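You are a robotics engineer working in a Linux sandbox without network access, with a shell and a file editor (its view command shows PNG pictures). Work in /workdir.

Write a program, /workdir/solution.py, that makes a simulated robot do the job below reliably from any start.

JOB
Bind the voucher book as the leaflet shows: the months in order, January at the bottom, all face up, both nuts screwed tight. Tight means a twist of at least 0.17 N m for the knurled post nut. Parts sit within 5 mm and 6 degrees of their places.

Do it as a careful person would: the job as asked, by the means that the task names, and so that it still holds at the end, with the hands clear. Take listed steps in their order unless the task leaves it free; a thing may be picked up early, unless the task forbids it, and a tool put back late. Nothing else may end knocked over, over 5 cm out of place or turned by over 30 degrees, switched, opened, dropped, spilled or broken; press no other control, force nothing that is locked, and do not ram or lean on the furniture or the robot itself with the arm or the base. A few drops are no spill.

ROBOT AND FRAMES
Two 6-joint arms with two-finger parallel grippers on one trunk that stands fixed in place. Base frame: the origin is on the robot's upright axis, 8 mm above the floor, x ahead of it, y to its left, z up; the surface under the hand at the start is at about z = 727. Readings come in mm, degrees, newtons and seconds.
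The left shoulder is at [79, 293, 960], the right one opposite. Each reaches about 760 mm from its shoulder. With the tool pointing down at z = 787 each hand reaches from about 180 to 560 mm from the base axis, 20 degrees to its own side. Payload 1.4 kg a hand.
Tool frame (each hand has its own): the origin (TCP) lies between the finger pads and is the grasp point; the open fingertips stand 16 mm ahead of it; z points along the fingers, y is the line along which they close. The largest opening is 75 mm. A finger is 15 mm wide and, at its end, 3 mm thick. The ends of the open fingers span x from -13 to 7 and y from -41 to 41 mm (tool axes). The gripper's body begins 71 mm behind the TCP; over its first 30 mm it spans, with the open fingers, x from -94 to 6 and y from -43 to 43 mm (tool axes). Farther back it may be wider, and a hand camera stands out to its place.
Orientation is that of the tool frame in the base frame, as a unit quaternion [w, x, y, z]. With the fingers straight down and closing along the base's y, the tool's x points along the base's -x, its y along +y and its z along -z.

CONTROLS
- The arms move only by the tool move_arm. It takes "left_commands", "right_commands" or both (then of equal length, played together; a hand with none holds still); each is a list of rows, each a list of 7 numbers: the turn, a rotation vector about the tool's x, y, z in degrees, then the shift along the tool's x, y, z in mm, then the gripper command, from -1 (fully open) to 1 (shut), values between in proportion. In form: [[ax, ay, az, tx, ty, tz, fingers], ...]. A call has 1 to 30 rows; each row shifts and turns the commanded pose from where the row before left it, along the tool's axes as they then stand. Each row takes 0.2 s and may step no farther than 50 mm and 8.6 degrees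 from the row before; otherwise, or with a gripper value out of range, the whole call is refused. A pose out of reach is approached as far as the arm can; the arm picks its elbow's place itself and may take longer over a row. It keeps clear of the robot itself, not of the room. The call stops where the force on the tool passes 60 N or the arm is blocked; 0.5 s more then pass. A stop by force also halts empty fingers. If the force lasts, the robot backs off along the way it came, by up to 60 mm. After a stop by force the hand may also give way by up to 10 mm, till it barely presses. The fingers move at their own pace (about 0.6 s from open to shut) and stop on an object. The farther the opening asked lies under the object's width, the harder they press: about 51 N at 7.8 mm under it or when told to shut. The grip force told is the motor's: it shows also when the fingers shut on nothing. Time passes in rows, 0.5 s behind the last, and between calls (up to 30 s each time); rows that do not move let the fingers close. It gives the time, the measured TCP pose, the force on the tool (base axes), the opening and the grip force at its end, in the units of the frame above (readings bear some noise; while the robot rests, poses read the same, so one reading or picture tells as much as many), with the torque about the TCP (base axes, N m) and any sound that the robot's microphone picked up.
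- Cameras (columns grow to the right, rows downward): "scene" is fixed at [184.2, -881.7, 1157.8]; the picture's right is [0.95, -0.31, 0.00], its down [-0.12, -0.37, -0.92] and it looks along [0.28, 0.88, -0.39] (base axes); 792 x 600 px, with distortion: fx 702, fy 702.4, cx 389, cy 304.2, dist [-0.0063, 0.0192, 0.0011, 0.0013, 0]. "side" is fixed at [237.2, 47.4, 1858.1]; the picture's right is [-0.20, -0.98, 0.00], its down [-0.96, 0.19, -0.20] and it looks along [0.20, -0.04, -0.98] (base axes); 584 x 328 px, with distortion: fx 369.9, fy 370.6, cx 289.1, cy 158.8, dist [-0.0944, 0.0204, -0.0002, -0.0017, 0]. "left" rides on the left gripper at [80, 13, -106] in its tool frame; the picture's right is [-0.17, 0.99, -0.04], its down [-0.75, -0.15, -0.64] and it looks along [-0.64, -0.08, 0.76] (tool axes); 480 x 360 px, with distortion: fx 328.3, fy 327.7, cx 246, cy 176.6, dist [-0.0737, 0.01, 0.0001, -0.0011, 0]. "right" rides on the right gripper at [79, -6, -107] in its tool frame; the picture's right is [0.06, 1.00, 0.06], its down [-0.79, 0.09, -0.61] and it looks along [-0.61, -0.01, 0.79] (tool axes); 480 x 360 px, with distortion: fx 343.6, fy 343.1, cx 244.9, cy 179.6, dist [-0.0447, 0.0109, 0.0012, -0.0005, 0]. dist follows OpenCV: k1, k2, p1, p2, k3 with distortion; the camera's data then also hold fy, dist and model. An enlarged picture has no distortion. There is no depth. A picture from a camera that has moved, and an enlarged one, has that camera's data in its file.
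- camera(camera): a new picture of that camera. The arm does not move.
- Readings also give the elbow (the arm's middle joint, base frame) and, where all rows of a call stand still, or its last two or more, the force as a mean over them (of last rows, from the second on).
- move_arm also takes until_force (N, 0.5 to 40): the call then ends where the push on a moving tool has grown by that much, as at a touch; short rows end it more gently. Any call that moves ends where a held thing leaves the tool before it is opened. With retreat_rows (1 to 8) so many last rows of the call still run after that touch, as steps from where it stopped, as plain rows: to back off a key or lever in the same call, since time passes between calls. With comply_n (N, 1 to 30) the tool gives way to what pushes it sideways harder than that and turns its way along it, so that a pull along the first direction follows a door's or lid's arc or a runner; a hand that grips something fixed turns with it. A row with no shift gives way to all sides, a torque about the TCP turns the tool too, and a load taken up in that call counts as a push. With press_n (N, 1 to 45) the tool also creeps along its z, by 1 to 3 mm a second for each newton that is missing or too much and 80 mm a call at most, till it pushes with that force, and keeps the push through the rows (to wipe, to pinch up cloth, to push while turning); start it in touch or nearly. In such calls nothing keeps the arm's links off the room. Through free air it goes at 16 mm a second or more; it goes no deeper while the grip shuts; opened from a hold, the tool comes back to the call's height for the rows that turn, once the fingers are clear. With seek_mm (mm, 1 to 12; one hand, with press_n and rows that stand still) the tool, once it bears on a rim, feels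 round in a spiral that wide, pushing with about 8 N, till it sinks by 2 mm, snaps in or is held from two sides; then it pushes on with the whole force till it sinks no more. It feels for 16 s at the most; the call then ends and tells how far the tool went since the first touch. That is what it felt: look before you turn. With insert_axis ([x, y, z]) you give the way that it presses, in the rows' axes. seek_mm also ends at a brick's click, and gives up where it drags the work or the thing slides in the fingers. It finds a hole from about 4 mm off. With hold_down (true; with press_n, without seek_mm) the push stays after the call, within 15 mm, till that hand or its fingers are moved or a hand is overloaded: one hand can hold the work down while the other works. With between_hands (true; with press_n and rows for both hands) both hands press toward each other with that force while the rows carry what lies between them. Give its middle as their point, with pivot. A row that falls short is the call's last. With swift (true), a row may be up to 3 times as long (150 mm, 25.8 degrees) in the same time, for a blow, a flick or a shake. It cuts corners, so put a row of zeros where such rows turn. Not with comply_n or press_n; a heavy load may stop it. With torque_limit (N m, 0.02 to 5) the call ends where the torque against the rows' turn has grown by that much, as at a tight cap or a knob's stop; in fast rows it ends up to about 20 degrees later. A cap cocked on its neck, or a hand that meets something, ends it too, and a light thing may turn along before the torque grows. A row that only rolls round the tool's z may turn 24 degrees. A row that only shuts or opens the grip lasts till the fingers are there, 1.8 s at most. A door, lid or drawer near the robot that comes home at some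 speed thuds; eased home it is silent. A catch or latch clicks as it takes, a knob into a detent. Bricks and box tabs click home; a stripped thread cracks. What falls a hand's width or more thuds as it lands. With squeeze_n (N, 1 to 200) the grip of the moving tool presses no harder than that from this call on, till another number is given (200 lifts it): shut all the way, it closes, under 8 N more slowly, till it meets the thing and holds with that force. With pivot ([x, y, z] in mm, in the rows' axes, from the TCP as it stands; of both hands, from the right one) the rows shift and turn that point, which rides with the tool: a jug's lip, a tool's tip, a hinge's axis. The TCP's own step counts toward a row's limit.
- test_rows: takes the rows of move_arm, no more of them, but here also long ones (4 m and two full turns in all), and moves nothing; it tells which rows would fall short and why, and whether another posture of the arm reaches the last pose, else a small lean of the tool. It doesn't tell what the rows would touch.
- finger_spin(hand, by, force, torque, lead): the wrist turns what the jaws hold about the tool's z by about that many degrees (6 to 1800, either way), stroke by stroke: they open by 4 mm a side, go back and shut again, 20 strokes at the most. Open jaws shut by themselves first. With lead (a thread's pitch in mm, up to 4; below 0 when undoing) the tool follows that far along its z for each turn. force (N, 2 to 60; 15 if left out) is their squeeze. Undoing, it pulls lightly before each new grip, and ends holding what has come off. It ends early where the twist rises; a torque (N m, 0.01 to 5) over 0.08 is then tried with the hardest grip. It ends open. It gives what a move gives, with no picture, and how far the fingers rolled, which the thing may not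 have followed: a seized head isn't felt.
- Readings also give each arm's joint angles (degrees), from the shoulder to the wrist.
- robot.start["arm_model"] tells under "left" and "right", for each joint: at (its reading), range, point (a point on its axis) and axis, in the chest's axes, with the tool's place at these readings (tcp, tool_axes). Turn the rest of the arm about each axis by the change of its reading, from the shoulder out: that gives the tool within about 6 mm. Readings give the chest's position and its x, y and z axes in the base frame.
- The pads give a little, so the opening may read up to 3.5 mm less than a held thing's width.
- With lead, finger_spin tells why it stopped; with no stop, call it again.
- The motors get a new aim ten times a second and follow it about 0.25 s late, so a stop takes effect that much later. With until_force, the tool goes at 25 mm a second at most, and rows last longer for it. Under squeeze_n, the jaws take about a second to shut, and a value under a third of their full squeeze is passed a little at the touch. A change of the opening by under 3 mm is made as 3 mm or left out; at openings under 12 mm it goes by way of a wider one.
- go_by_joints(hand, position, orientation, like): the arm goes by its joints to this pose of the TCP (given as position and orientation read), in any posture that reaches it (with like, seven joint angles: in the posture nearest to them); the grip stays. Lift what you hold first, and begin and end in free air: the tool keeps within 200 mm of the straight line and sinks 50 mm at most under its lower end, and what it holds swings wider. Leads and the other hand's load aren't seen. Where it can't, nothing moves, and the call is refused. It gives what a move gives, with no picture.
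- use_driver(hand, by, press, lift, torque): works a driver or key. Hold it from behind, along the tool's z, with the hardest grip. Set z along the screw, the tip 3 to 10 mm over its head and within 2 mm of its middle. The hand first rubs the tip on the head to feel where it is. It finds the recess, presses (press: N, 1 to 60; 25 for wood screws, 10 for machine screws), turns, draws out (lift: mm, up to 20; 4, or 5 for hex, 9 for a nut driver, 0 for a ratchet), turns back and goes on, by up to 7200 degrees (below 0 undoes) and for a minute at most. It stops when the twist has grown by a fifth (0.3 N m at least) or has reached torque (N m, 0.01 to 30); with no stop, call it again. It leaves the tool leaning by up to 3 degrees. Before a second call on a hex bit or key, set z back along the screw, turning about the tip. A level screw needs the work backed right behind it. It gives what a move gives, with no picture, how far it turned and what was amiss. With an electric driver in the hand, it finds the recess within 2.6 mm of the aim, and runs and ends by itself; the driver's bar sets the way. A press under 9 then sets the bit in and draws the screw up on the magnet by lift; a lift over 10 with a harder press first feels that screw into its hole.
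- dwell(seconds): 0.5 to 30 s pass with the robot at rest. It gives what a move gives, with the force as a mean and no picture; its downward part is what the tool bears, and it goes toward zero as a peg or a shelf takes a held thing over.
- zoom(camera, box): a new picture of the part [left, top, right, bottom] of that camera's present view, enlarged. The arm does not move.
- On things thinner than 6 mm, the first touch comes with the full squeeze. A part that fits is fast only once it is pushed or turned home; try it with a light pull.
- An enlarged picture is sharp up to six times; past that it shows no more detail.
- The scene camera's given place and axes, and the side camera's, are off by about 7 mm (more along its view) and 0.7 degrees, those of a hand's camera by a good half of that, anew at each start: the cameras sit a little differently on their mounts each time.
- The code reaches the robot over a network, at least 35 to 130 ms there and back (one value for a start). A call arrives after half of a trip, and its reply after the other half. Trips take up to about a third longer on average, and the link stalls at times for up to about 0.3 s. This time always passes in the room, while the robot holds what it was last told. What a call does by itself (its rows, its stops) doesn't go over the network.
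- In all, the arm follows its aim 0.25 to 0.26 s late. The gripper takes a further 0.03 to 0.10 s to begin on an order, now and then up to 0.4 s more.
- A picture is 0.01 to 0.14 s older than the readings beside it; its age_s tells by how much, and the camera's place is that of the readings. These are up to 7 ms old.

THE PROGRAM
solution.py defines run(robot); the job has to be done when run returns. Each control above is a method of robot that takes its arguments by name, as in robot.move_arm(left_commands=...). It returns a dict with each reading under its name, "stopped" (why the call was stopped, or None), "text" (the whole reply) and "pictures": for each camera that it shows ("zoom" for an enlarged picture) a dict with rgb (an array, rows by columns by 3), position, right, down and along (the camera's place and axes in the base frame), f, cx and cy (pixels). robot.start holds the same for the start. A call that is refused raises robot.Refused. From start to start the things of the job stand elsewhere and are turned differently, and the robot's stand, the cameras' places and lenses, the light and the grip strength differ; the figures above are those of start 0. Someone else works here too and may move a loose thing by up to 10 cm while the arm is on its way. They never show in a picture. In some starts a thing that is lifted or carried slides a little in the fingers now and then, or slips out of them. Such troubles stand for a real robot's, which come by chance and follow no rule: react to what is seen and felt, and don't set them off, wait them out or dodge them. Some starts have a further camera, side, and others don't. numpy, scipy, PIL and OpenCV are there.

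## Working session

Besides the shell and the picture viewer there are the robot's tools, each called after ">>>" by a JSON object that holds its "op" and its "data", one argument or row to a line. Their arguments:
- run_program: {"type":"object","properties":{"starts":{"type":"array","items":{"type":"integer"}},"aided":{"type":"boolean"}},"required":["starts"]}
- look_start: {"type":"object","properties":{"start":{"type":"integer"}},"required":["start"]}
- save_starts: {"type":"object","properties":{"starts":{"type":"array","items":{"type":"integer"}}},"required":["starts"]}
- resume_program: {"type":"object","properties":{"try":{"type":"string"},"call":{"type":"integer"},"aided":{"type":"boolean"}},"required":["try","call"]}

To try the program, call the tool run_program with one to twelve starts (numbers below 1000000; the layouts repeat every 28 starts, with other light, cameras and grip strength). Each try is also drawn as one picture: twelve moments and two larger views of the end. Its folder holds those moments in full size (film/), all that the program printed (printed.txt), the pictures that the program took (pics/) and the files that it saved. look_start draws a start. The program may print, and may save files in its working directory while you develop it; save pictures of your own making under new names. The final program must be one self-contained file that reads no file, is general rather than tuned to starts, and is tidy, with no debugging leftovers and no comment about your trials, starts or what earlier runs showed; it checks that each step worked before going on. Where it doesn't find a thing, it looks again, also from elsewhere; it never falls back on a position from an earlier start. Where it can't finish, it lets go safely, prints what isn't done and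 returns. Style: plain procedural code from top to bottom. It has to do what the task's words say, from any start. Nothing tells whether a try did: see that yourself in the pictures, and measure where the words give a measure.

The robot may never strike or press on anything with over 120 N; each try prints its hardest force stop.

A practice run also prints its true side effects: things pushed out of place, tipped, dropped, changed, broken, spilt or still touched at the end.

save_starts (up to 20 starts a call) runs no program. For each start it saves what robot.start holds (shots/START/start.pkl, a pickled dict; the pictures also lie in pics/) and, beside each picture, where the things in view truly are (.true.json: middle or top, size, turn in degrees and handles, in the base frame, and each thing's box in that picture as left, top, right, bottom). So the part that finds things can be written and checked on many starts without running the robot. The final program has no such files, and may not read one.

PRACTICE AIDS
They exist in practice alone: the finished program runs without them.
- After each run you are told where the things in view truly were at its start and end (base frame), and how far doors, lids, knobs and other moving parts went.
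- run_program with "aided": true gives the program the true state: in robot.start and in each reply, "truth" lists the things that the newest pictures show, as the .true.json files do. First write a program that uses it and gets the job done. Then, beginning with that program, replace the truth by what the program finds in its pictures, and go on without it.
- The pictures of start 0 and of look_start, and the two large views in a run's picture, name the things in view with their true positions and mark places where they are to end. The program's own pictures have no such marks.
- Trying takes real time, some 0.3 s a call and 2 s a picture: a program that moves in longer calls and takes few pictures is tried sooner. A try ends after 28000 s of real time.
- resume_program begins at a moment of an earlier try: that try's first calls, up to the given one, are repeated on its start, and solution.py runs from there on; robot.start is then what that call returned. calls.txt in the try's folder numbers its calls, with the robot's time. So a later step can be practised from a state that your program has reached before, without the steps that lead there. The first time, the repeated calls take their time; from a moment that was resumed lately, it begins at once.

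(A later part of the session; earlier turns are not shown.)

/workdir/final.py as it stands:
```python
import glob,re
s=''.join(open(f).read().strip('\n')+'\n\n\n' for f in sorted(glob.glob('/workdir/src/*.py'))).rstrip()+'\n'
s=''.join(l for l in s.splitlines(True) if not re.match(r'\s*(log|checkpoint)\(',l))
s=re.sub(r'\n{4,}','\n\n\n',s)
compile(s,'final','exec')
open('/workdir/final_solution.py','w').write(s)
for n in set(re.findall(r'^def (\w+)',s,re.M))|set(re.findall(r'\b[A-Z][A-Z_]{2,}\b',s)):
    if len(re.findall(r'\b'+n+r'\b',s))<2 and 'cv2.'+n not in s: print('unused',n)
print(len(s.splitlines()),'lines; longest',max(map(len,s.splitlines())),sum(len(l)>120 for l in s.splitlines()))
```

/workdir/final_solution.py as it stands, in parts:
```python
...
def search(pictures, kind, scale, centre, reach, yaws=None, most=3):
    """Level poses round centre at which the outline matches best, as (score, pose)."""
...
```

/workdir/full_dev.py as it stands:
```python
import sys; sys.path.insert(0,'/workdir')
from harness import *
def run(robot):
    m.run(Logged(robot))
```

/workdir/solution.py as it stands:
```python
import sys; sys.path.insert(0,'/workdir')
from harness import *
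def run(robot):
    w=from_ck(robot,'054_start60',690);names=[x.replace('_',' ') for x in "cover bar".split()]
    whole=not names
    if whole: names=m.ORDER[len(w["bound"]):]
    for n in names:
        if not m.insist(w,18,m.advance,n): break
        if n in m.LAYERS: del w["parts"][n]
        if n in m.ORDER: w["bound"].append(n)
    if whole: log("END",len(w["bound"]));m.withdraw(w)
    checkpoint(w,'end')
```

```bash
cd /workdir && cat src/d_survey.py src/e_parts.py src/h_look.py
```

```text
# ---------------------------------------------------------------- calibration

def begin(robot):
    """The state of the job: the arms' calibration and aims, the table, and where the parts are."""
    w = {"robot": robot, "reply": robot.start, "table": robot.start["chest position"][2] - 225, "scale": 1.0,
         "parts": {}, "prints": {}, "twists": {}, "bound": [], "steps": [], "leaflet": None, "on edge": False,
         "surveys": 0, "turns": 0, "knocks": 0, "mishap": "none"}
    for hand in HANDS:
        read = read_pose(robot.start, hand)
        mount = inv(read) @ given_camera(robot.start["pictures"][hand])
        x, y, _ = robot.start["arm_model"][hand]["point"][0]
        w[hand] = {"base": np.array([x, y, round(robot.start["chest position"][2])]), "aim": read,
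                   "gap": FULL_OPENING, "given_mount": mount, "mount": mount, "flange": np.eye(4), "stand": np.eye(4),
                   "offset": np.zeros(6), "give": USUAL_GIVE, "usual_error": np.zeros(6), "load": None,
                   "lens": robot.start["pictures"][hand]}
    return w


def park_pose(w, hand):
    return tool_pose((280, SIDE[hand] * 410, w["table"] + 230), 180 + SIDE[hand] * 20)


def survey_poses(w, hand, nudge=0.0):
    """High poses, clear of the posts, from which a hand's camera covers its side of the table."""
    views = ((340, 450, 205, 95, 15, 0), (500, 450, 190, 95, 20, -15), (420, 330, 230, 150, -4, 0),
             (490, 400, 185, 200, -12, 0), (500, 250, 185, 175, -12, 0), (480, 120, 185, 155, -12, 0),
             (510, 130, 190, 85, 25, -22), (440, 30, 190, 75, 15, -16), (390, 30, 190, 150, -5, 0),
             (420, -70, 195, 245, 38, 12), (450, 90, 190, 255, 20, 0), (590, 110, 200, 258, 25, 22),
             (290, 210, 205, 265, 25, 0), (430, 230, 180, 280, 30, 0), (610, 260, 195, 275, 20, 24),
             (580, 420, 195, 285, 15, 20), (400, 400, 215, 290, 15, 0))
    side = SIDE[hand]
    return [tool_pose((x - abs(nudge), side * (y + nudge), w["table"] + z), side * heading, pitch, side * lean)
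            for x, y, z, heading, pitch, lean in views]


def find_mount(arm, pictures):
    """Corrects the camera's place on the hand from where it sees the open fingertips."""
    grey = np.mean([picture["rgb"].max(2) for picture in pictures], 0).astype(np.float32)
    mount, tips = arm["given_mount"], []
    ys, zs = np.meshgrid(np.arange(22, 56, 0.2), np.arange(-12, 36, 0.2))
    for side in (-1, 1):
        plane = np.stack([np.full_like(ys, 7), side * ys, zs], -1)
        view = sample(grey, pixels(pictures[0], apply(inv(mount), plane)))
        dark = view < (np.percentile(view, 3) + np.percentile(view, 60)) / 2
        _, labels, stats, _ = cv2.connectedComponentsWithStats(dark.astype(np.uint8))
        finger = labels == 1 + (stats[1:, cv2.CC_STAT_AREA] * (stats[1:, cv2.CC_STAT_TOP] == 0)).argmax()
        end = zs[finger].max()
        tips.append(np.array([7, side * ys[finger & (zs > end - 2)].mean(), end]))
    stretch = (pictures[0]["gap"] + 3.3) / norm(tips[1] - tips[0])
    return frame(mount[:3, :3], (7, 0, 15.3) - stretch * (np.mean(tips, 0) - mount[:3, 3]))


def sighting(picture, scale, result):
    """A bundle's pose before a camera, at nominal size, and the weights with which it counts."""
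    view = inv(picture["camera"]) @ result["pose"]
    view[:3, 3] /= scale
    doubt = np.linalg.inv(result["firmness"] + 1e-4 * np.eye(6)) + np.diag([0.3, 0.3, 0.15, 0.7, 0.7, 0.7]) ** 2
    return {"picture": picture, "view": view, "weights": np.linalg.cholesky(np.linalg.inv(doubt)).T}


def sightings_in(w, picture, scales, reach):
    """The bundles that one picture shows, with the camera's pose known only roughly."""
    eye, ray = picture["camera"][:3, 3], picture["camera"][:3, :3] @ (0, -0.15, 1)
    below = eye + ray * (resting(w, "bundle") - eye[2]) / ray[2]
    matches = [(score, scale, pose) for scale in scales
               for score, pose in search([picture], "bundle", scale, below, reach, range(0, 180, 5), 5)]
    found = []
    for _, scale, pose in sorted(matches, key=lambda match: -match[0])[:8]:
        pose = max(pose, pose @ HALF_TURN, key=lambda turned: print_contrast([picture], turned, scale))
        result = fit([picture], "bundle", scale, pose, 6, 25)
        if 0.4 < result["score"] < 0.9:
            result = fit([picture], "bundle", scale, result["pose"], 6, 25)
        if result["score"] > 0.8 and result["seen"] > 0.6 and print_contrast([picture], result["pose"], scale) > 0.2:
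            new = sighting(picture, scale, result)
            if all(norm(new["view"][:3, 3] - other["view"][:3, 3]) > 40 for other in found):
                found.append(new)
    return found


def calibrate(w, sightings):
    """Fits the arms' errors, the table's height and the parts' scale to bundles seen from many poses."""
    spots, owners = [], []
    for seen in sightings:
        pose = seen["picture"]["camera"] @ seen["view"]
        eye = seen["picture"]["camera"][:3, 3]
        ray = pose[:3, 3] - eye
        spot = np.r_[(eye + ray * (w["table"] + 8 - eye[2]) / ray[2])[:2], bearing(pose[:3, 0])]
        same = [k for k, other in enumerate(spots) if norm(other[:2] - spot[:2]) < 45 and abs(wrap(other[2] - spot[2])) < 12]
        owners.append(same[0] if same else len(spots))
        if not same:
            spots.append(spot)
    per_arm = [1.0, 0.7, 0.7, 2.0, 2.0, 2.0] + [0.02, 0.02, 0.2, 0.3] + [0.6] * 3 + [0.8] * 3 + [0.4, 0.9]
    leeway = np.array(per_arm * 2 + [15, 0.08])
    first_table, cameras = w["table"], {}

    def adopt(x):
        for hand, part in zip(HANDS, (x[:18], x[18:36])):
            w[hand].update(offset=part[:6], give=USUAL_GIVE + np.r_[0, part[6:10], 0],
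                           flange=frame(rot(*part[10:13]), part[13:16]),
                           stand=frame(rot(*part[16:]), w[hand]["base"]) @ frame(None, -w[hand]["base"]))
        w["table"], w["scale"] = first_table + x[36], 1 + x[37]

    def misfit(x):
        adopt(x)
        key = x[:36].tobytes()
        if key not in cameras:
            pictures = [seen["picture"] for seen in sightings]
            cameras[key] = np.array([to_true(w[p["hand"]], p["read"]) @ w[p["hand"]]["mount"] for p in pictures])
        views = np.array([seen["view"] for seen in sightings])
        views[:, :3, 3] *= w["scale"]
        places = np.array([inv(hinge("z", yaw, (px, py, resting(w, "bundle")))) for px, py, yaw in x[38:].reshape(-1, 3)])
        off = places[owners] @ cameras[key] @ views
        errors = np.c_[Rotation.from_matrix(off[:, :3, :3]).as_rotvec(degrees=True), off[:, :3, 3] / w["scale"]]
        return np.r_[(np.array([seen["weights"] for seen in sightings]) @ errors[..., None]).ravel(), x[:38] / leeway]

    x = np.r_[np.zeros(38), np.ravel(spots)]
    for loss in ("soft_l1", "cauchy"):
        x = least_squares(misfit, x, loss=loss, f_scale=3, x_scale=np.r_[leeway, np.full(3 * len(spots), 5)], max_nfev=25).x
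    adopt(x)
    for hand in HANDS:
        w[hand]["usual_error"] = joint_errors(w[hand], np.array([0, 30, 45, 60, 0, 0]))


def adjust(w, pictures):
    """Calibrates both arms from the survey's pictures, coarsely first."""
    for hand in HANDS:
        w[hand]["mount"] = find_mount(w[hand], [picture for picture in pictures if picture["hand"] == hand])
    for factors, reach, steep in (((0.9, 0.965, 1.035, 1.11), 150, 0.85), ((0.97, 1.03), 170, 0.8), ((1,), 210, 0)):
        sightings = [seen for picture in pictures if -register(w, picture)["camera"][2, 2] > steep
                     for seen in sightings_in(w, picture, w["scale"] * np.array(factors), reach)]
        if len(sightings) < 6:
            return False
        calibrate(w, sightings)
        log(len(sightings), np.array([w["table"], w["scale"] * 100]))
    for picture in pictures:
        register(w, picture)
    return True


# ---------------------------------------------------------------- knowing where the parts are

def kind_of(name):
    return "bundle" if name in MONTHS else name.split()[-1]


def shape_of(w, name):
    return "edge" if name == "bar" and w["on edge"] else kind_of(name)


def post_contrast(pictures, pose, scale):
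    """How clearly two upright posts stand on a back at this pose."""
    contrasts = []
    for picture, post in itertools.product(pictures, POSTS):
        axis = apply(pose, [post * (1, 1, share) * scale for share in np.linspace(0.1, 0.95, 30)])
        aside = np.cross(UP, axis[0] - picture["camera"][:3, 3])
        places = [project(picture, axis + aside * offset / norm(aside)) for offset in (-6, 0, 6)]
        left, middle, right = (sample(picture["tone"], at) for at in places)
        ridge = np.minimum(norm(middle - left), norm(middle - right)) - norm(left - right)
        contrasts += list(np.clip(ridge, 0, 0.2)[sample(picture["free"], places[1]) > 0.99])
    return np.mean(contrasts) if len(contrasts) > 10 else 0.0


def likeness(pictures, kind, pose, scale):
    """Over 1 where the face at this pose is coloured like such a part, and the right way round."""
    if kind == "bundle":
        return print_contrast(pictures, pose, scale) / 0.2
    areas = {"cover": (((-40, 40), (-22, -3)), ((-32, 32), (5, 25))), "bar": (((-30, 30), (-4, 4)),) * 2,
             "back": (((-65, 65), (-30, 0)), ((-30, 30), (0, 30))), "nut": (((5, 9), (-4, 4)), ((-1, 1), (-1, 1))),
             "edge": (((-50, 50), (-2, 2)), ((-50, 50), (-36, 36)))}
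    patches = [patch(pictures, pose, scale, *area) for area in areas[kind]]
    if patches[0] is None or patches[1] is None:
        return 0.0
    first, second = (np.median(values, 0) + 5 for values in patches)
    if kind == "cover":
        return min(first[1] / second[1] / 2, second[0] / second[1] / 1.25 + first[1] / second[1] / 50)
    if kind == "back":
        return min(first[0] / first[1], second[0] / second[1]) / 1.3
    if kind == "nut":
        return min(first[0] / first[2] / 1.5, first[0] / second[0] / 1.1)
    # The rack's rails are shaped like the bar's narrow side, but are browner than the table.
    greyer = second[0] / second[2] * first[2] / first[0] / 1.04 if kind == "edge" else np.inf
    return min(1.5 * first.min() / first.max(), greyer)


def on_leaflet(w, point):
    return bool(w["leaflet"]) and (np.abs(apply(inv(w["leaflet"][0]), point)) < w["leaflet"][1]).all()


def candidates(w, pictures, kind, centre, reach, most, yaws=None):
    """Fits of a kind of part round centre whose edges and colours are right, best first."""
    found, scale = [], w["scale"]
    for match_score, pose in search(pictures, kind, scale, centre, reach, yaws, most):
        if on_leaflet(w, pose[:3, 3]):
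            continue
        best = nearest(pictures, pose)
        if yaws is None and kind in ("bundle", "cover"):
            pose = max(pose, pose @ HALF_TURN, key=lambda turned: likeness(best, kind, turned, scale))
        if yaws is None and kind == "back":
            pose = max(pose, pose @ HALF_TURN, key=lambda turned: post_contrast(best, turned, scale))
        result = fit(best, kind, scale, pose, 3 if kind in ("cover", "bar") else 1, 3)
        if 0.3 < result["score"] < 0.75 and kind in PRINTED + ("bar",):
            tilted = fit(best, kind, scale, fit(best, kind, scale, result["pose"], 8, 10)["pose"], 8, 10)
            result = tilted if tilted["score"] > result["score"] + 0.08 else result
        # Brass that mirrors a lamp loses its colour, so a clear outline is enough for a nut.
        alike = likeness(best, kind, result["pose"], scale) > 1 or kind == "nut" and match_score > 0.55
        if result["score"] > 0.55 and result["seen"] > 0.45 and alike:
            found.append(dict(result, kind=kind, merit=result["score"] + match_score, pictures=best))
    return sorted(found, key=lambda result: -result["merit"])


def covered(w, parts, point):
    """Whether a point lies over or under one of the parts."""
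    return any((np.abs(apply(inv(pose), point)[:2]) < corners(kind_of(name), w["scale"])[0, :2]).all()
               for name, pose in parts.items() if name != "rack")


def find_parts(w, pictures, names):
    """The poses of those of the named parts that the survey's pictures show."""
    parts, scale = {}, w["scale"]

    def anywhere(kind, most, lifts=(0,)):
        found = [result for lift in lifts
                 for result in candidates(w, pictures, kind, (520, 30, resting(w, kind) + lift), (350, 620), most)]
        return sorted((r for r in found if not covered(w, parts, r["pose"][:3, 3])), key=lambda r: -r["merit"])

    on_rack = (0, SIZE["rack"][2] * scale)
    for name, lifts in (("back", (0,)), ("cover", on_rack)):
        if name in names:
            parts.update(zip([name], (result["pose"] for result in anywhere(name, 6, lifts))))
    months, found = [name for name in MONTHS if name in names], anywhere("bundle", 18)
    if months and found:
        costs = np.array([month_costs(r["pictures"], r["pose"], scale) + 3 * (1.6 - r["merit"]) for r in found])
        costs = np.minimum(costs[:, [MONTHS.index(name) for name in months]], 3)
        log("month costs", costs[linear_sum_assignment(costs)], len(found))
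        parts.update({months[j]: found[i]["pose"] for i, j in zip(*linear_sum_assignment(costs)) if costs[i, j] < 3})
    if "bar" in names:
        parts.update(zip(["bar"], (result["pose"] for result in anywhere("bar", 20, on_rack))))
    parts.update(zip([name for name in NUTS if name in names], (result["pose"] for result in anywhere("nut", 8))))
    return parts


def find_leaflet(w, pictures):
    """The box that the leaflet fills, as its pose and half size, from the straight white edge of its foot; or None."""
    cell, half, middle, found = 3.0, 200, np.array([740, 30, w["table"]]), []
    tones = np.float32(np.log(colours(pictures, frame(None, middle), level_grid((0, 0, 0), half, half, cell)) + 20))
    white = 2 * tones.min(2) - tones.max(2)
    for yaw in range(-130, -50):
        grid = level_grid((0, 0, 0), 180, 50, cell) @ rot(z=yaw).T
        rows = sample(white, grid[..., :2] / cell + half)
        sums = np.cumsum(np.nan_to_num(np.clip(rows[4:] - rows[:-4], 0, 0.4)) - 0.28, 1)
        runs = sums - np.minimum.accumulate(sums, 1)
        i, j = np.unravel_index(runs.argmax(), runs.shape)
        found.append((runs[i, j], yaw, grid[i + 2, sums[i, :j + 1].argmin()], grid[i + 2, j]))
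    _, yaw, first, last = max(found, key=lambda rated: rated[0])
    pose = hinge("z", yaw, middle + (first + last) / 2) @ frame(rot(x=LEAFLET_SLOPE)) @ frame(None, (0, 150, -100))
    return (pose, (norm(last - first) / 2, 200, 100)) if norm(last - first) > 300 else None


def rack_under(w, parts):
    """The pose of the rack, with y away from the robot, from the cover or the bar that lies on it; or None."""
    for name, offset in (("cover", 22), ("bar", -43)):
        if name in parts and parts[name][2, 3] > resting(w, name) + 6:
            pose = levelled(parts[name], resting(w, "rack"))
            return (pose if pose[0, 1] > 0 else pose @ HALF_TURN) @ frame(None, (0, offset * w["scale"], 0))
    return None


# ---------------------------------------------------------------- looking

def survey(w, nudge=0.0):
    """Pictures of the whole table from both hands."""
    pictures = []
    for hand in HANDS:
        use(w, hand)
        travel(w, hand, park_pose(w, hand), FULL_OPENING)
        for pose in survey_poses(w, hand, nudge):
            follow(w, hand, swing(w[hand], aimed(w, hand), pose) + [pose])
            pictures.append(snap(w, hand))
    return pictures


def view_pose(w, hand, pose, distance):
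    """A pose from which the hand's camera looks at a part as steeply and freely as it can."""
    arm, boxes, mount = w[hand], room(w), w[hand]["mount"]
    focus = apply(mount, np.array([0, -0.17, 1]) * distance)
    free = free_view(arm["lens"], mount, FULL_OPENING)
    ring = apply(pose, [(x, y, 0) for x in (-62, -30, 0, 30, 72) for y in (-28, 0, 28)])
    inward, options = bearing(arm["base"] - pose[:3, 3]), []
    for turn, pitch, lean in itertools.product(range(-120, 121, 20), (30, 15, 0, -15), range(0, 51, 10)):
        tool = tool_pose(pose[:3, 3], inward + turn, 0, math.copysign(lean, turn)) @ frame(rot(y=pitch)) @ frame(None, -focus)
        camera = tool @ mount
        slant = math.degrees(math.acos((camera[2, 3] - pose[2, 3]) / norm(camera[:3, 3] - pose[:3, 3])))
        hidden = 1 - sample(free, pixels(arm["lens"], apply(inv(camera), ring))).mean()
        options.append((max(slant, 12) + 60 * hidden + 0.06 * norm(rotvec(inv(tool) @ aimed(w, hand))), tool))
    for _, tool in sorted(options, key=lambda option: option[0]):
        if slack(arm, tool) > 4 and clearance(w, hand, boxes, tool, FULL_OPENING) > 18:
            return tool
    return park_pose(w, hand) if distance > 400 else view_pose(w, hand, pose, distance + 50)


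def by_the_posts(w, pose, reach=90):
    return norm(pose[:2, 3] - w["parts"]["back"][:2, 3]) < reach


def on_posts(w, picture, name):
    """Looks for a part on the posts by its print, and notes its pose if it is there."""
    kind, depth = kind_of(name), (POSTS[0, 2] - stack_height(w)) * w["scale"]
    guesses = [seat(w, kind, height) @ frame(rot(droop, 0, turn))
               for height in np.arange(-depth, 4, 4) for droop in (0, 14) for turn in (-3, 0, 3)]
    score, pose = find_print(picture, kind, w["scale"], w["prints"][name], guesses)
    log("PRINT", name, round(float(score), 2), difference(w["parts"][name], pose))
    if score > SAME_PRINT:
        w["parts"][name] = pose
    return score > SAME_PRINT


def is_part(w, picture, name, found):
    """Whether a fit shows this very part."""
    kind, pose, scale = kind_of(name), found["pose"], w["scale"]
    if any(kind_of(other) == kind and other != name and norm((pose - at)[:3, 3]) < 18 for other, at in w["parts"].items()):
        return False
    if kind in PRINTED and by_the_posts(w, pose, 50):
        return name in w["prints"] and find_print(picture, kind, scale, w["prints"][name], [pose])[0] > SAME_PRINT
    if kind == "nut":
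        return True
    if found["kind"] == "edge":
        # The leaflet's white margin looks like the bar's narrow side.
        sight = (pose - picture["camera"])[:3, 3]
        behind = pose[:3, 3] - 30 * sight / sight[2]
        return found["score"] > 0.85 and not by_the_posts(w, pose, 50) and not on_leaflet(w, behind)
    if found["score"] < 0.7 or pose[2, 3] > w["table"] + 45 and not by_the_posts(w, pose, 50):
        return False
    if kind == "bundle":
        costs, unmoved = month_costs([picture], pose, scale), norm((pose - w["parts"][name])[:2, 3]) < 25
        return costs[MONTHS.index(name)] <= min(costs.min(), 2.5) + unmoved
    return True


def recognise(w, picture, name, reach, turn=None):
    """Looks for a part round its last place, and notes its pose and its print if it is there."""
    kind, last, scale = kind_of(name), w["parts"][name], w["scale"]
    if name in w["prints"] and by_the_posts(w, last, 60) and on_posts(w, picture, name):
        return True
    yaws = None if turn is None or kind == "nut" else bearing(last[:3, 0]) + np.arange(-turn, turn + 1, 3)
    lifts = [0]
    if kind == "nut":
        lifts += [(SIZE["back"][2] + stack_height(w) + over_bar) * scale for over_bar in (-SIZE["bar"][2], 3)]
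    if name in LAYERS:
        others = [-3, 10, *range(stack_height(w) + 7, 130 * by_the_posts(w, last), 12)]
        lifts = [last[2, 3] - resting(w, kind)]
        lifts += [lift * scale for lift in others if abs(lift * scale - lifts[0]) > 5]
    fits = []
    for shape, lift in [(kind, lift) for lift in lifts] + [("edge", 0)] * (kind == "bar"):
        fits += [found for found in candidates(w, [picture], shape, (*last[:2, 3], resting(w, shape) + lift), reach, 5, yaws)
                 if is_part(w, picture, name, found)]
        if any(kind == "nut" or found["score"] > 0.85 for found in fits):
            break
    if fits:
        found = max(fits, key=lambda found: (found["kind"] == kind, found["merit"]))
        log("SEEN", name, found["kind"], round(found["score"], 2), difference(last, found["pose"]))
        w["parts"][name] = found["pose"]
        if kind == "bar":
            w["on edge"] = found["kind"] == "edge"
        if kind in PRINTED and (name not in w["prints"] or min(found["score"], found["seen"]) > 0.8):
            w["prints"][name] = relief(picture, kind, scale, found["pose"])
    return bool(fits)


def wide_views(w, hand, pose):
    """Pictures of the surroundings of a pose, one after the other."""
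    for step in ((0, 0, 0), (-50, 80, 0), (50, 80, 0), (50, -80, 0), (-50, -80, 0)):
        travel(w, hand, view_pose(w, hand, shifted(pose, step), 300), FULL_OPENING)
        yield snap(w, hand)


def look(w, hand, name, tool=None):
    """Finds a loose part from close by; if it has gone, searches round its place and then the whole table."""
    use(w, hand)
    for distance, last_try in ((195, False), (215, False), (250, True)):
        last = w["parts"][name]
        travel(w, hand, view_pose(w, hand, last, distance) if tool is None else tool, FULL_OPENING)
        close, tool = snap(w, hand), None
        seen = recognise(w, close, name, 40, 24) or recognise(w, close, name, 130)
        if not seen and not any(recognise(w, picture, name, 190) for picture in wide_views(w, hand, last)):
            w["surveys"] += 1
            if w["surveys"] <= MOST_SURVEYS:
                w["parts"].update(find_parts(w, survey(w), [part for part in ORDER if part not in w["bound"]]))
            break
        if (seen or last_try) and norm((w["parts"][name] - last)[:3, 3]) < 35:
            for other in neighbours(w, name, 125):
                if sample(close["free"], project(close, apply(w["parts"][other], corners(kind_of(other), 1)))).sum() > 2:
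                    recognise(w, close, other, 50, 30)
            return
    raise RuntimeError(f"{name} wasn't where it had been")


def find_book(w, picture):
    """Looks for the book by the topmost print or by its bare back, and notes its pose if it is there."""
    printed, scale = [name for name in w["bound"] if name in w["prints"]], w["scale"]
    if not printed:
        return recognise(w, picture, "back", 130)
    kind, height = kind_of(printed[-1]), sum(SIZE[kind_of(name)][2] for name in printed) * scale
    top = shifted(w["parts"]["back"], height * UP)
    guesses = [pose @ turn for _, pose in search([picture], kind, scale, top[:3, 3], 130) for turn in (np.eye(4), HALF_TURN)]
    score, pose = find_print(picture, kind, scale, w["prints"][printed[-1]], guesses + [top])
    log("BOOK", round(float(score), 2), difference(top, pose))
    if score > 0.8:
        w["parts"]["back"] = levelled(pose, np.clip(top[2, 3], pose[2, 3] - 2, pose[2, 3] + 4) - height)
    return score > 0.8


def off_its_post(w, name):
    return w["parts"][name][:3, 3] - post_tips(w)[NUTS.index(name)]


def on_its_post(w, name):
    return off_its_post(w, name)[2] > 0 and norm(off_its_post(w, name)[:2]) < 15


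def look_at_book(w):
    """Finds the book anew; the nuts that are on it go along."""
    mounted = [name for name in NUTS if name in w["bound"] or on_its_post(w, name)]
    use(w, BINDER)
    for _ in range(3):
        last = w["parts"]["back"]
        top = shifted(last, stack_height(w) * w["scale"] * UP)
        travel(w, BINDER, view_pose(w, BINDER, top, 300 - stack_height(w)), FULL_OPENING)
        if not any(find_book(w, picture) for picture in itertools.chain([snap(w, BINDER)], wide_views(w, BINDER, top))):
            break
        for name in mounted:
            w["parts"][name] = shifted(w["parts"][name], -off_its_post(w, name) * (1, 1, 0))
        if norm((w["parts"]["back"] - last)[:3, 3]) < 30:
            return
    raise RuntimeError("the book isn't to be seen")
```

```bash
cd /workdir && for r in runs/054_start* runs/053_start*; do echo $r $(grep "^CK" $r/log.txt | awk '{k=$3" "$4; if(k ~ /cover|bar|nut|^\(\) /) printf "%s:%s:%s ", $2,substr($3,3,3),$NF}') end $(grep -o "#[0-9]* t=[0-9]*" $r/log.txt | tail -1); done; tail -5 runs/054_start59/calls.txt | cut -c1-200
```

```text
runs/054_start29 792:cov:2096 810:cov:2123 826:cov:2144 853:bar:2224 872:bar:2256 883:bar:2274 948:bar:2821 1009:bar:3124 1071:bar:3442 1119:bar:3661 1122:fir:3669 1216:sec:5760 end #1295 t=2066
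runs/054_start59 665:cov:1892 676:cov:1918 703:bar:1979 720:bar:2007 756:fir:2164 851:sec:2798 942::3500 end #946 t=1493
runs/054_start60 654:cov:1788 667:cov:1819 682:cov:1848 686:cov:1856 690:cov:1861 694:cov:1866 698:cov:1871 702:cov:1876 706:cov:1882 710:cov:1888 714:cov:1893 718:cov:1898 722:cov:1903 726:cov:1909 730:cov:1914 734:cov:1919 738:cov:1925 742:cov:1930 746:cov:1935 750:cov:1941 754:cov:1946 758:cov:1951 762:cov:1956 766:cov:1962 770:cov:1967 774:cov:1972 778::1977 end #782 t=1256
runs/054_start62 815:cov:2360 833:cov:2389 847:cov:2414 877:bar:2483 892:bar:2509 918:fir:2694 997:sec:4305 1073::6422 end #1076 t=1808
runs/054_start63 679:cov:1905 695:cov:1930 711:cov:1952 740:bar:2033 759:bar:2062 770:bar:2082 794:fir:2127 886:sec:3034 979::4105 end #982 t=1596
runs/054_start66 496::1427 end #499 t=853
runs/054_start67 672:cov:1709 690:cov:1735 706:cov:1766 737:bar:1878 762:bar:1918 776:bar:1938 801:fir:2016 887:sec:3182 975::4683 end #978 t=1604
runs/054_start68 681:cov:2034 697:cov:2058 723:bar:2121 742:bar:2155 753:bar:2173 780:fir:2226 875:sec:4098 968::6198 end #971 t=1558
runs/054_start69 614:cov:1862 627:cov:1889 657:bar:1960 681:bar:1992 694:bar:2007 728:fir:2162 810:sec:3704 894::5767 end #897 t=1498
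runs/054_start71 676:cov:1761 687:cov:1783 715:bar:1861 732:bar:1888 756:fir:2021 847:sec:3410 928::4905 end #931 t=1445
runs/054_start73 635:cov:1763 647:cov:1789 675:bar:1842 688:bar:1868 714:fir:1950 806:sec:2862 897::3798 end #900 t=1574
runs/054_start75 674:cov:1915 686:cov:1942 715:bar:2019 734:bar:2052 745:bar:2072 796:fir:2248 810:fir:2272 901:sec:4056 991::6878 end #994 t=1612
runs/053_start29 722:cov:1779 740:cov:1804 755:cov:1822 782:bar:1874 801:bar:1902 812:bar:1921 846:bar:2114 849:fir:2121 946:sec:4536 1043:fir:7174 1063::7538 end #1066 t=1781
runs/053_start31 685:cov:1720 697:cov:1744 723:bar:1803 738:bar:1823 762:fir:1874 857:sec:2511 955:fir:3187 975::3319 end #978 t=1498
runs/053_start35 709:cov:1626 725:cov:1650 736:cov:1667 764:bar:1741 784:bar:1768 808:fir:1827 907:sec:3082 1000:fir:4438 1018::4587 end #1021 t=1621
runs/053_start58 605:cov:1594 618:cov:1620 644:bar:1703 663:bar:1732 677:bar:1756 704:fir:1857 789:sec:3107 874:fir:5314 897::5676 end #900 t=1576
942 1484.0 s move_arm
943 1484.8 s move_arm
944 1485.6 s move_arm
945 1492.2 s move_arm
946 1493.2 s move_arm
```

```bash
cd /workdir && python - <<'F'
import os,glob,re
for r in ('054_start29','054_start75'):
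    d='runs/'+r;L=open(d+'/log.txt').read().split('\n')
    ns=sorted(int(os.path.basename(f)[:-4]) for f in glob.glob(d+'/p/*.pkl'))
    T={n:os.path.getmtime(f'{d}/p/{n}.pkl') for n in ns};t0=T[ns[0]]
    print(r,'last pic',T[ns[-1]]-t0,'log',os.path.getmtime(d+'/log.txt')-t0)
    C={int(x[1]):(float(x[2]),x[3]) for l in L if (x:=re.search(r'#(\d+) t=([\d.]+) move_arm . n=(\d+)',l))}
    for a,b in list(zip(ns,ns[1:]))[-52:]:
        if b-a>1: print(a,b,round(T[b]-T[a]),[C[k][1] for k in range(a+1,b) if k in C],end=' | ')
    print()
F
tail -4 runs/054_start29/log.txt | cut -c1-220; cat runs/054_start29/printed.txt 2>/dev/null | tail -5
```

```text
054_start29 last pic 7568.553095340729 log 7568.575508356094
1171 1174 117 ['11', '10'] | 1175 1178 109 ['11', '10'] | 1179 1182 117 ['11', '10'] | 1183 1186 156 ['11', '10'] | 1187 1190 117 ['11', '10'] | 1191 1194 139 ['11', '10'] | 1195 1198 141 ['11', '10'] | 1199 1202 133 ['11', '9'] | 1203 1218 275 ['4', '3', '3', '1', '1', '1', '1', '1', '1', '1', '1', '3', '2', '3'] | 1218 1220 6 ['19'] | 1220 1226 8 ['2', '1', '3', '3', '3'] | 1227 1230 11 ['26', '2'] | 1232 1244 293 ['1', '1', '1', '1', '18', '1', '15', '2', '1', '3', '10'] | 1245 1248 98 ['11', '10'] | 1249 1252 118 ['11', '10'] | 1253 1256 118 ['11', '10'] | 1257 1260 120 ['11', '10'] | 1261 1264 138 ['11', '10'] | 1265 1268 109 ['11', '10'] | 1269 1272 113 ['11', '10'] | 1273 1276 113 ['11', '10'] | 1277 1280 112 ['11', '10'] | 1281 1284 108 ['11', '10'] | 1285 1288 99 ['11', '10'] | 1289 1292 125 ['11', '10'] | 1293 1296 115 ['11', '10'] | 
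054_start75 last pic 6475.6407561302185 log 6853.843090057373
849 852 92 ['11', '10'] | 853 856 108 ['11', '10'] | 857 860 115 ['11', '10'] | 861 864 112 ['11', '10'] | 865 868 114 ['11', '10'] | 869 872 105 ['11', '10'] | 873 876 127 ['11', '10'] | 877 880 106 ['11', '10'] | 881 884 61 ['11', '2'] | 885 887 1 ['1'] | 888 903 308 ['5', '3', '3', '1', '1', '1', '1', '1', '1', '1', '1', '3', '2', '7'] | 903 906 7 ['30', '6'] | 906 912 6 ['2', '1', '3', '3', '3'] | 913 917 12 ['30', '4', '2'] | 919 932 434 ['2', '1', '1', '1', '18', '1', '1', '15', '3', '1', '3', '10'] | 933 936 278 ['11', '10'] | 937 940 253 ['11', '10'] | 941 944 251 ['11', '10'] | 945 948 223 ['11', '10'] | 949 952 219 ['11', '10'] | 953 956 169 ['11', '10'] | 957 960 164 ['11', '10'] | 961 964 104 ['11', '10'] | 965 968 122 ['11', '10'] | 969 972 123 ['11', '10'] | 973 976 72 ['11', '2'] | 
  #1296 camera {'camera': 'left'}
  #1297 zoom {'camera': 'left', 'box': [208, 129, 328, 219]}
NUT 0.83 [ 3.67  0.8  -0.05] [-0.54  0.21  4.61]
GAP -1.4
```

```bash
cd /workdir && cp -r src bak/src_058 && python final.py && cp full_dev.py solution.py && df -h . | tail -1 && du -sh runs
```

```text
unused run
1972 lines; longest 144 34
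/dev/vda        252G   15G   67G  18% /
13G	runs
```

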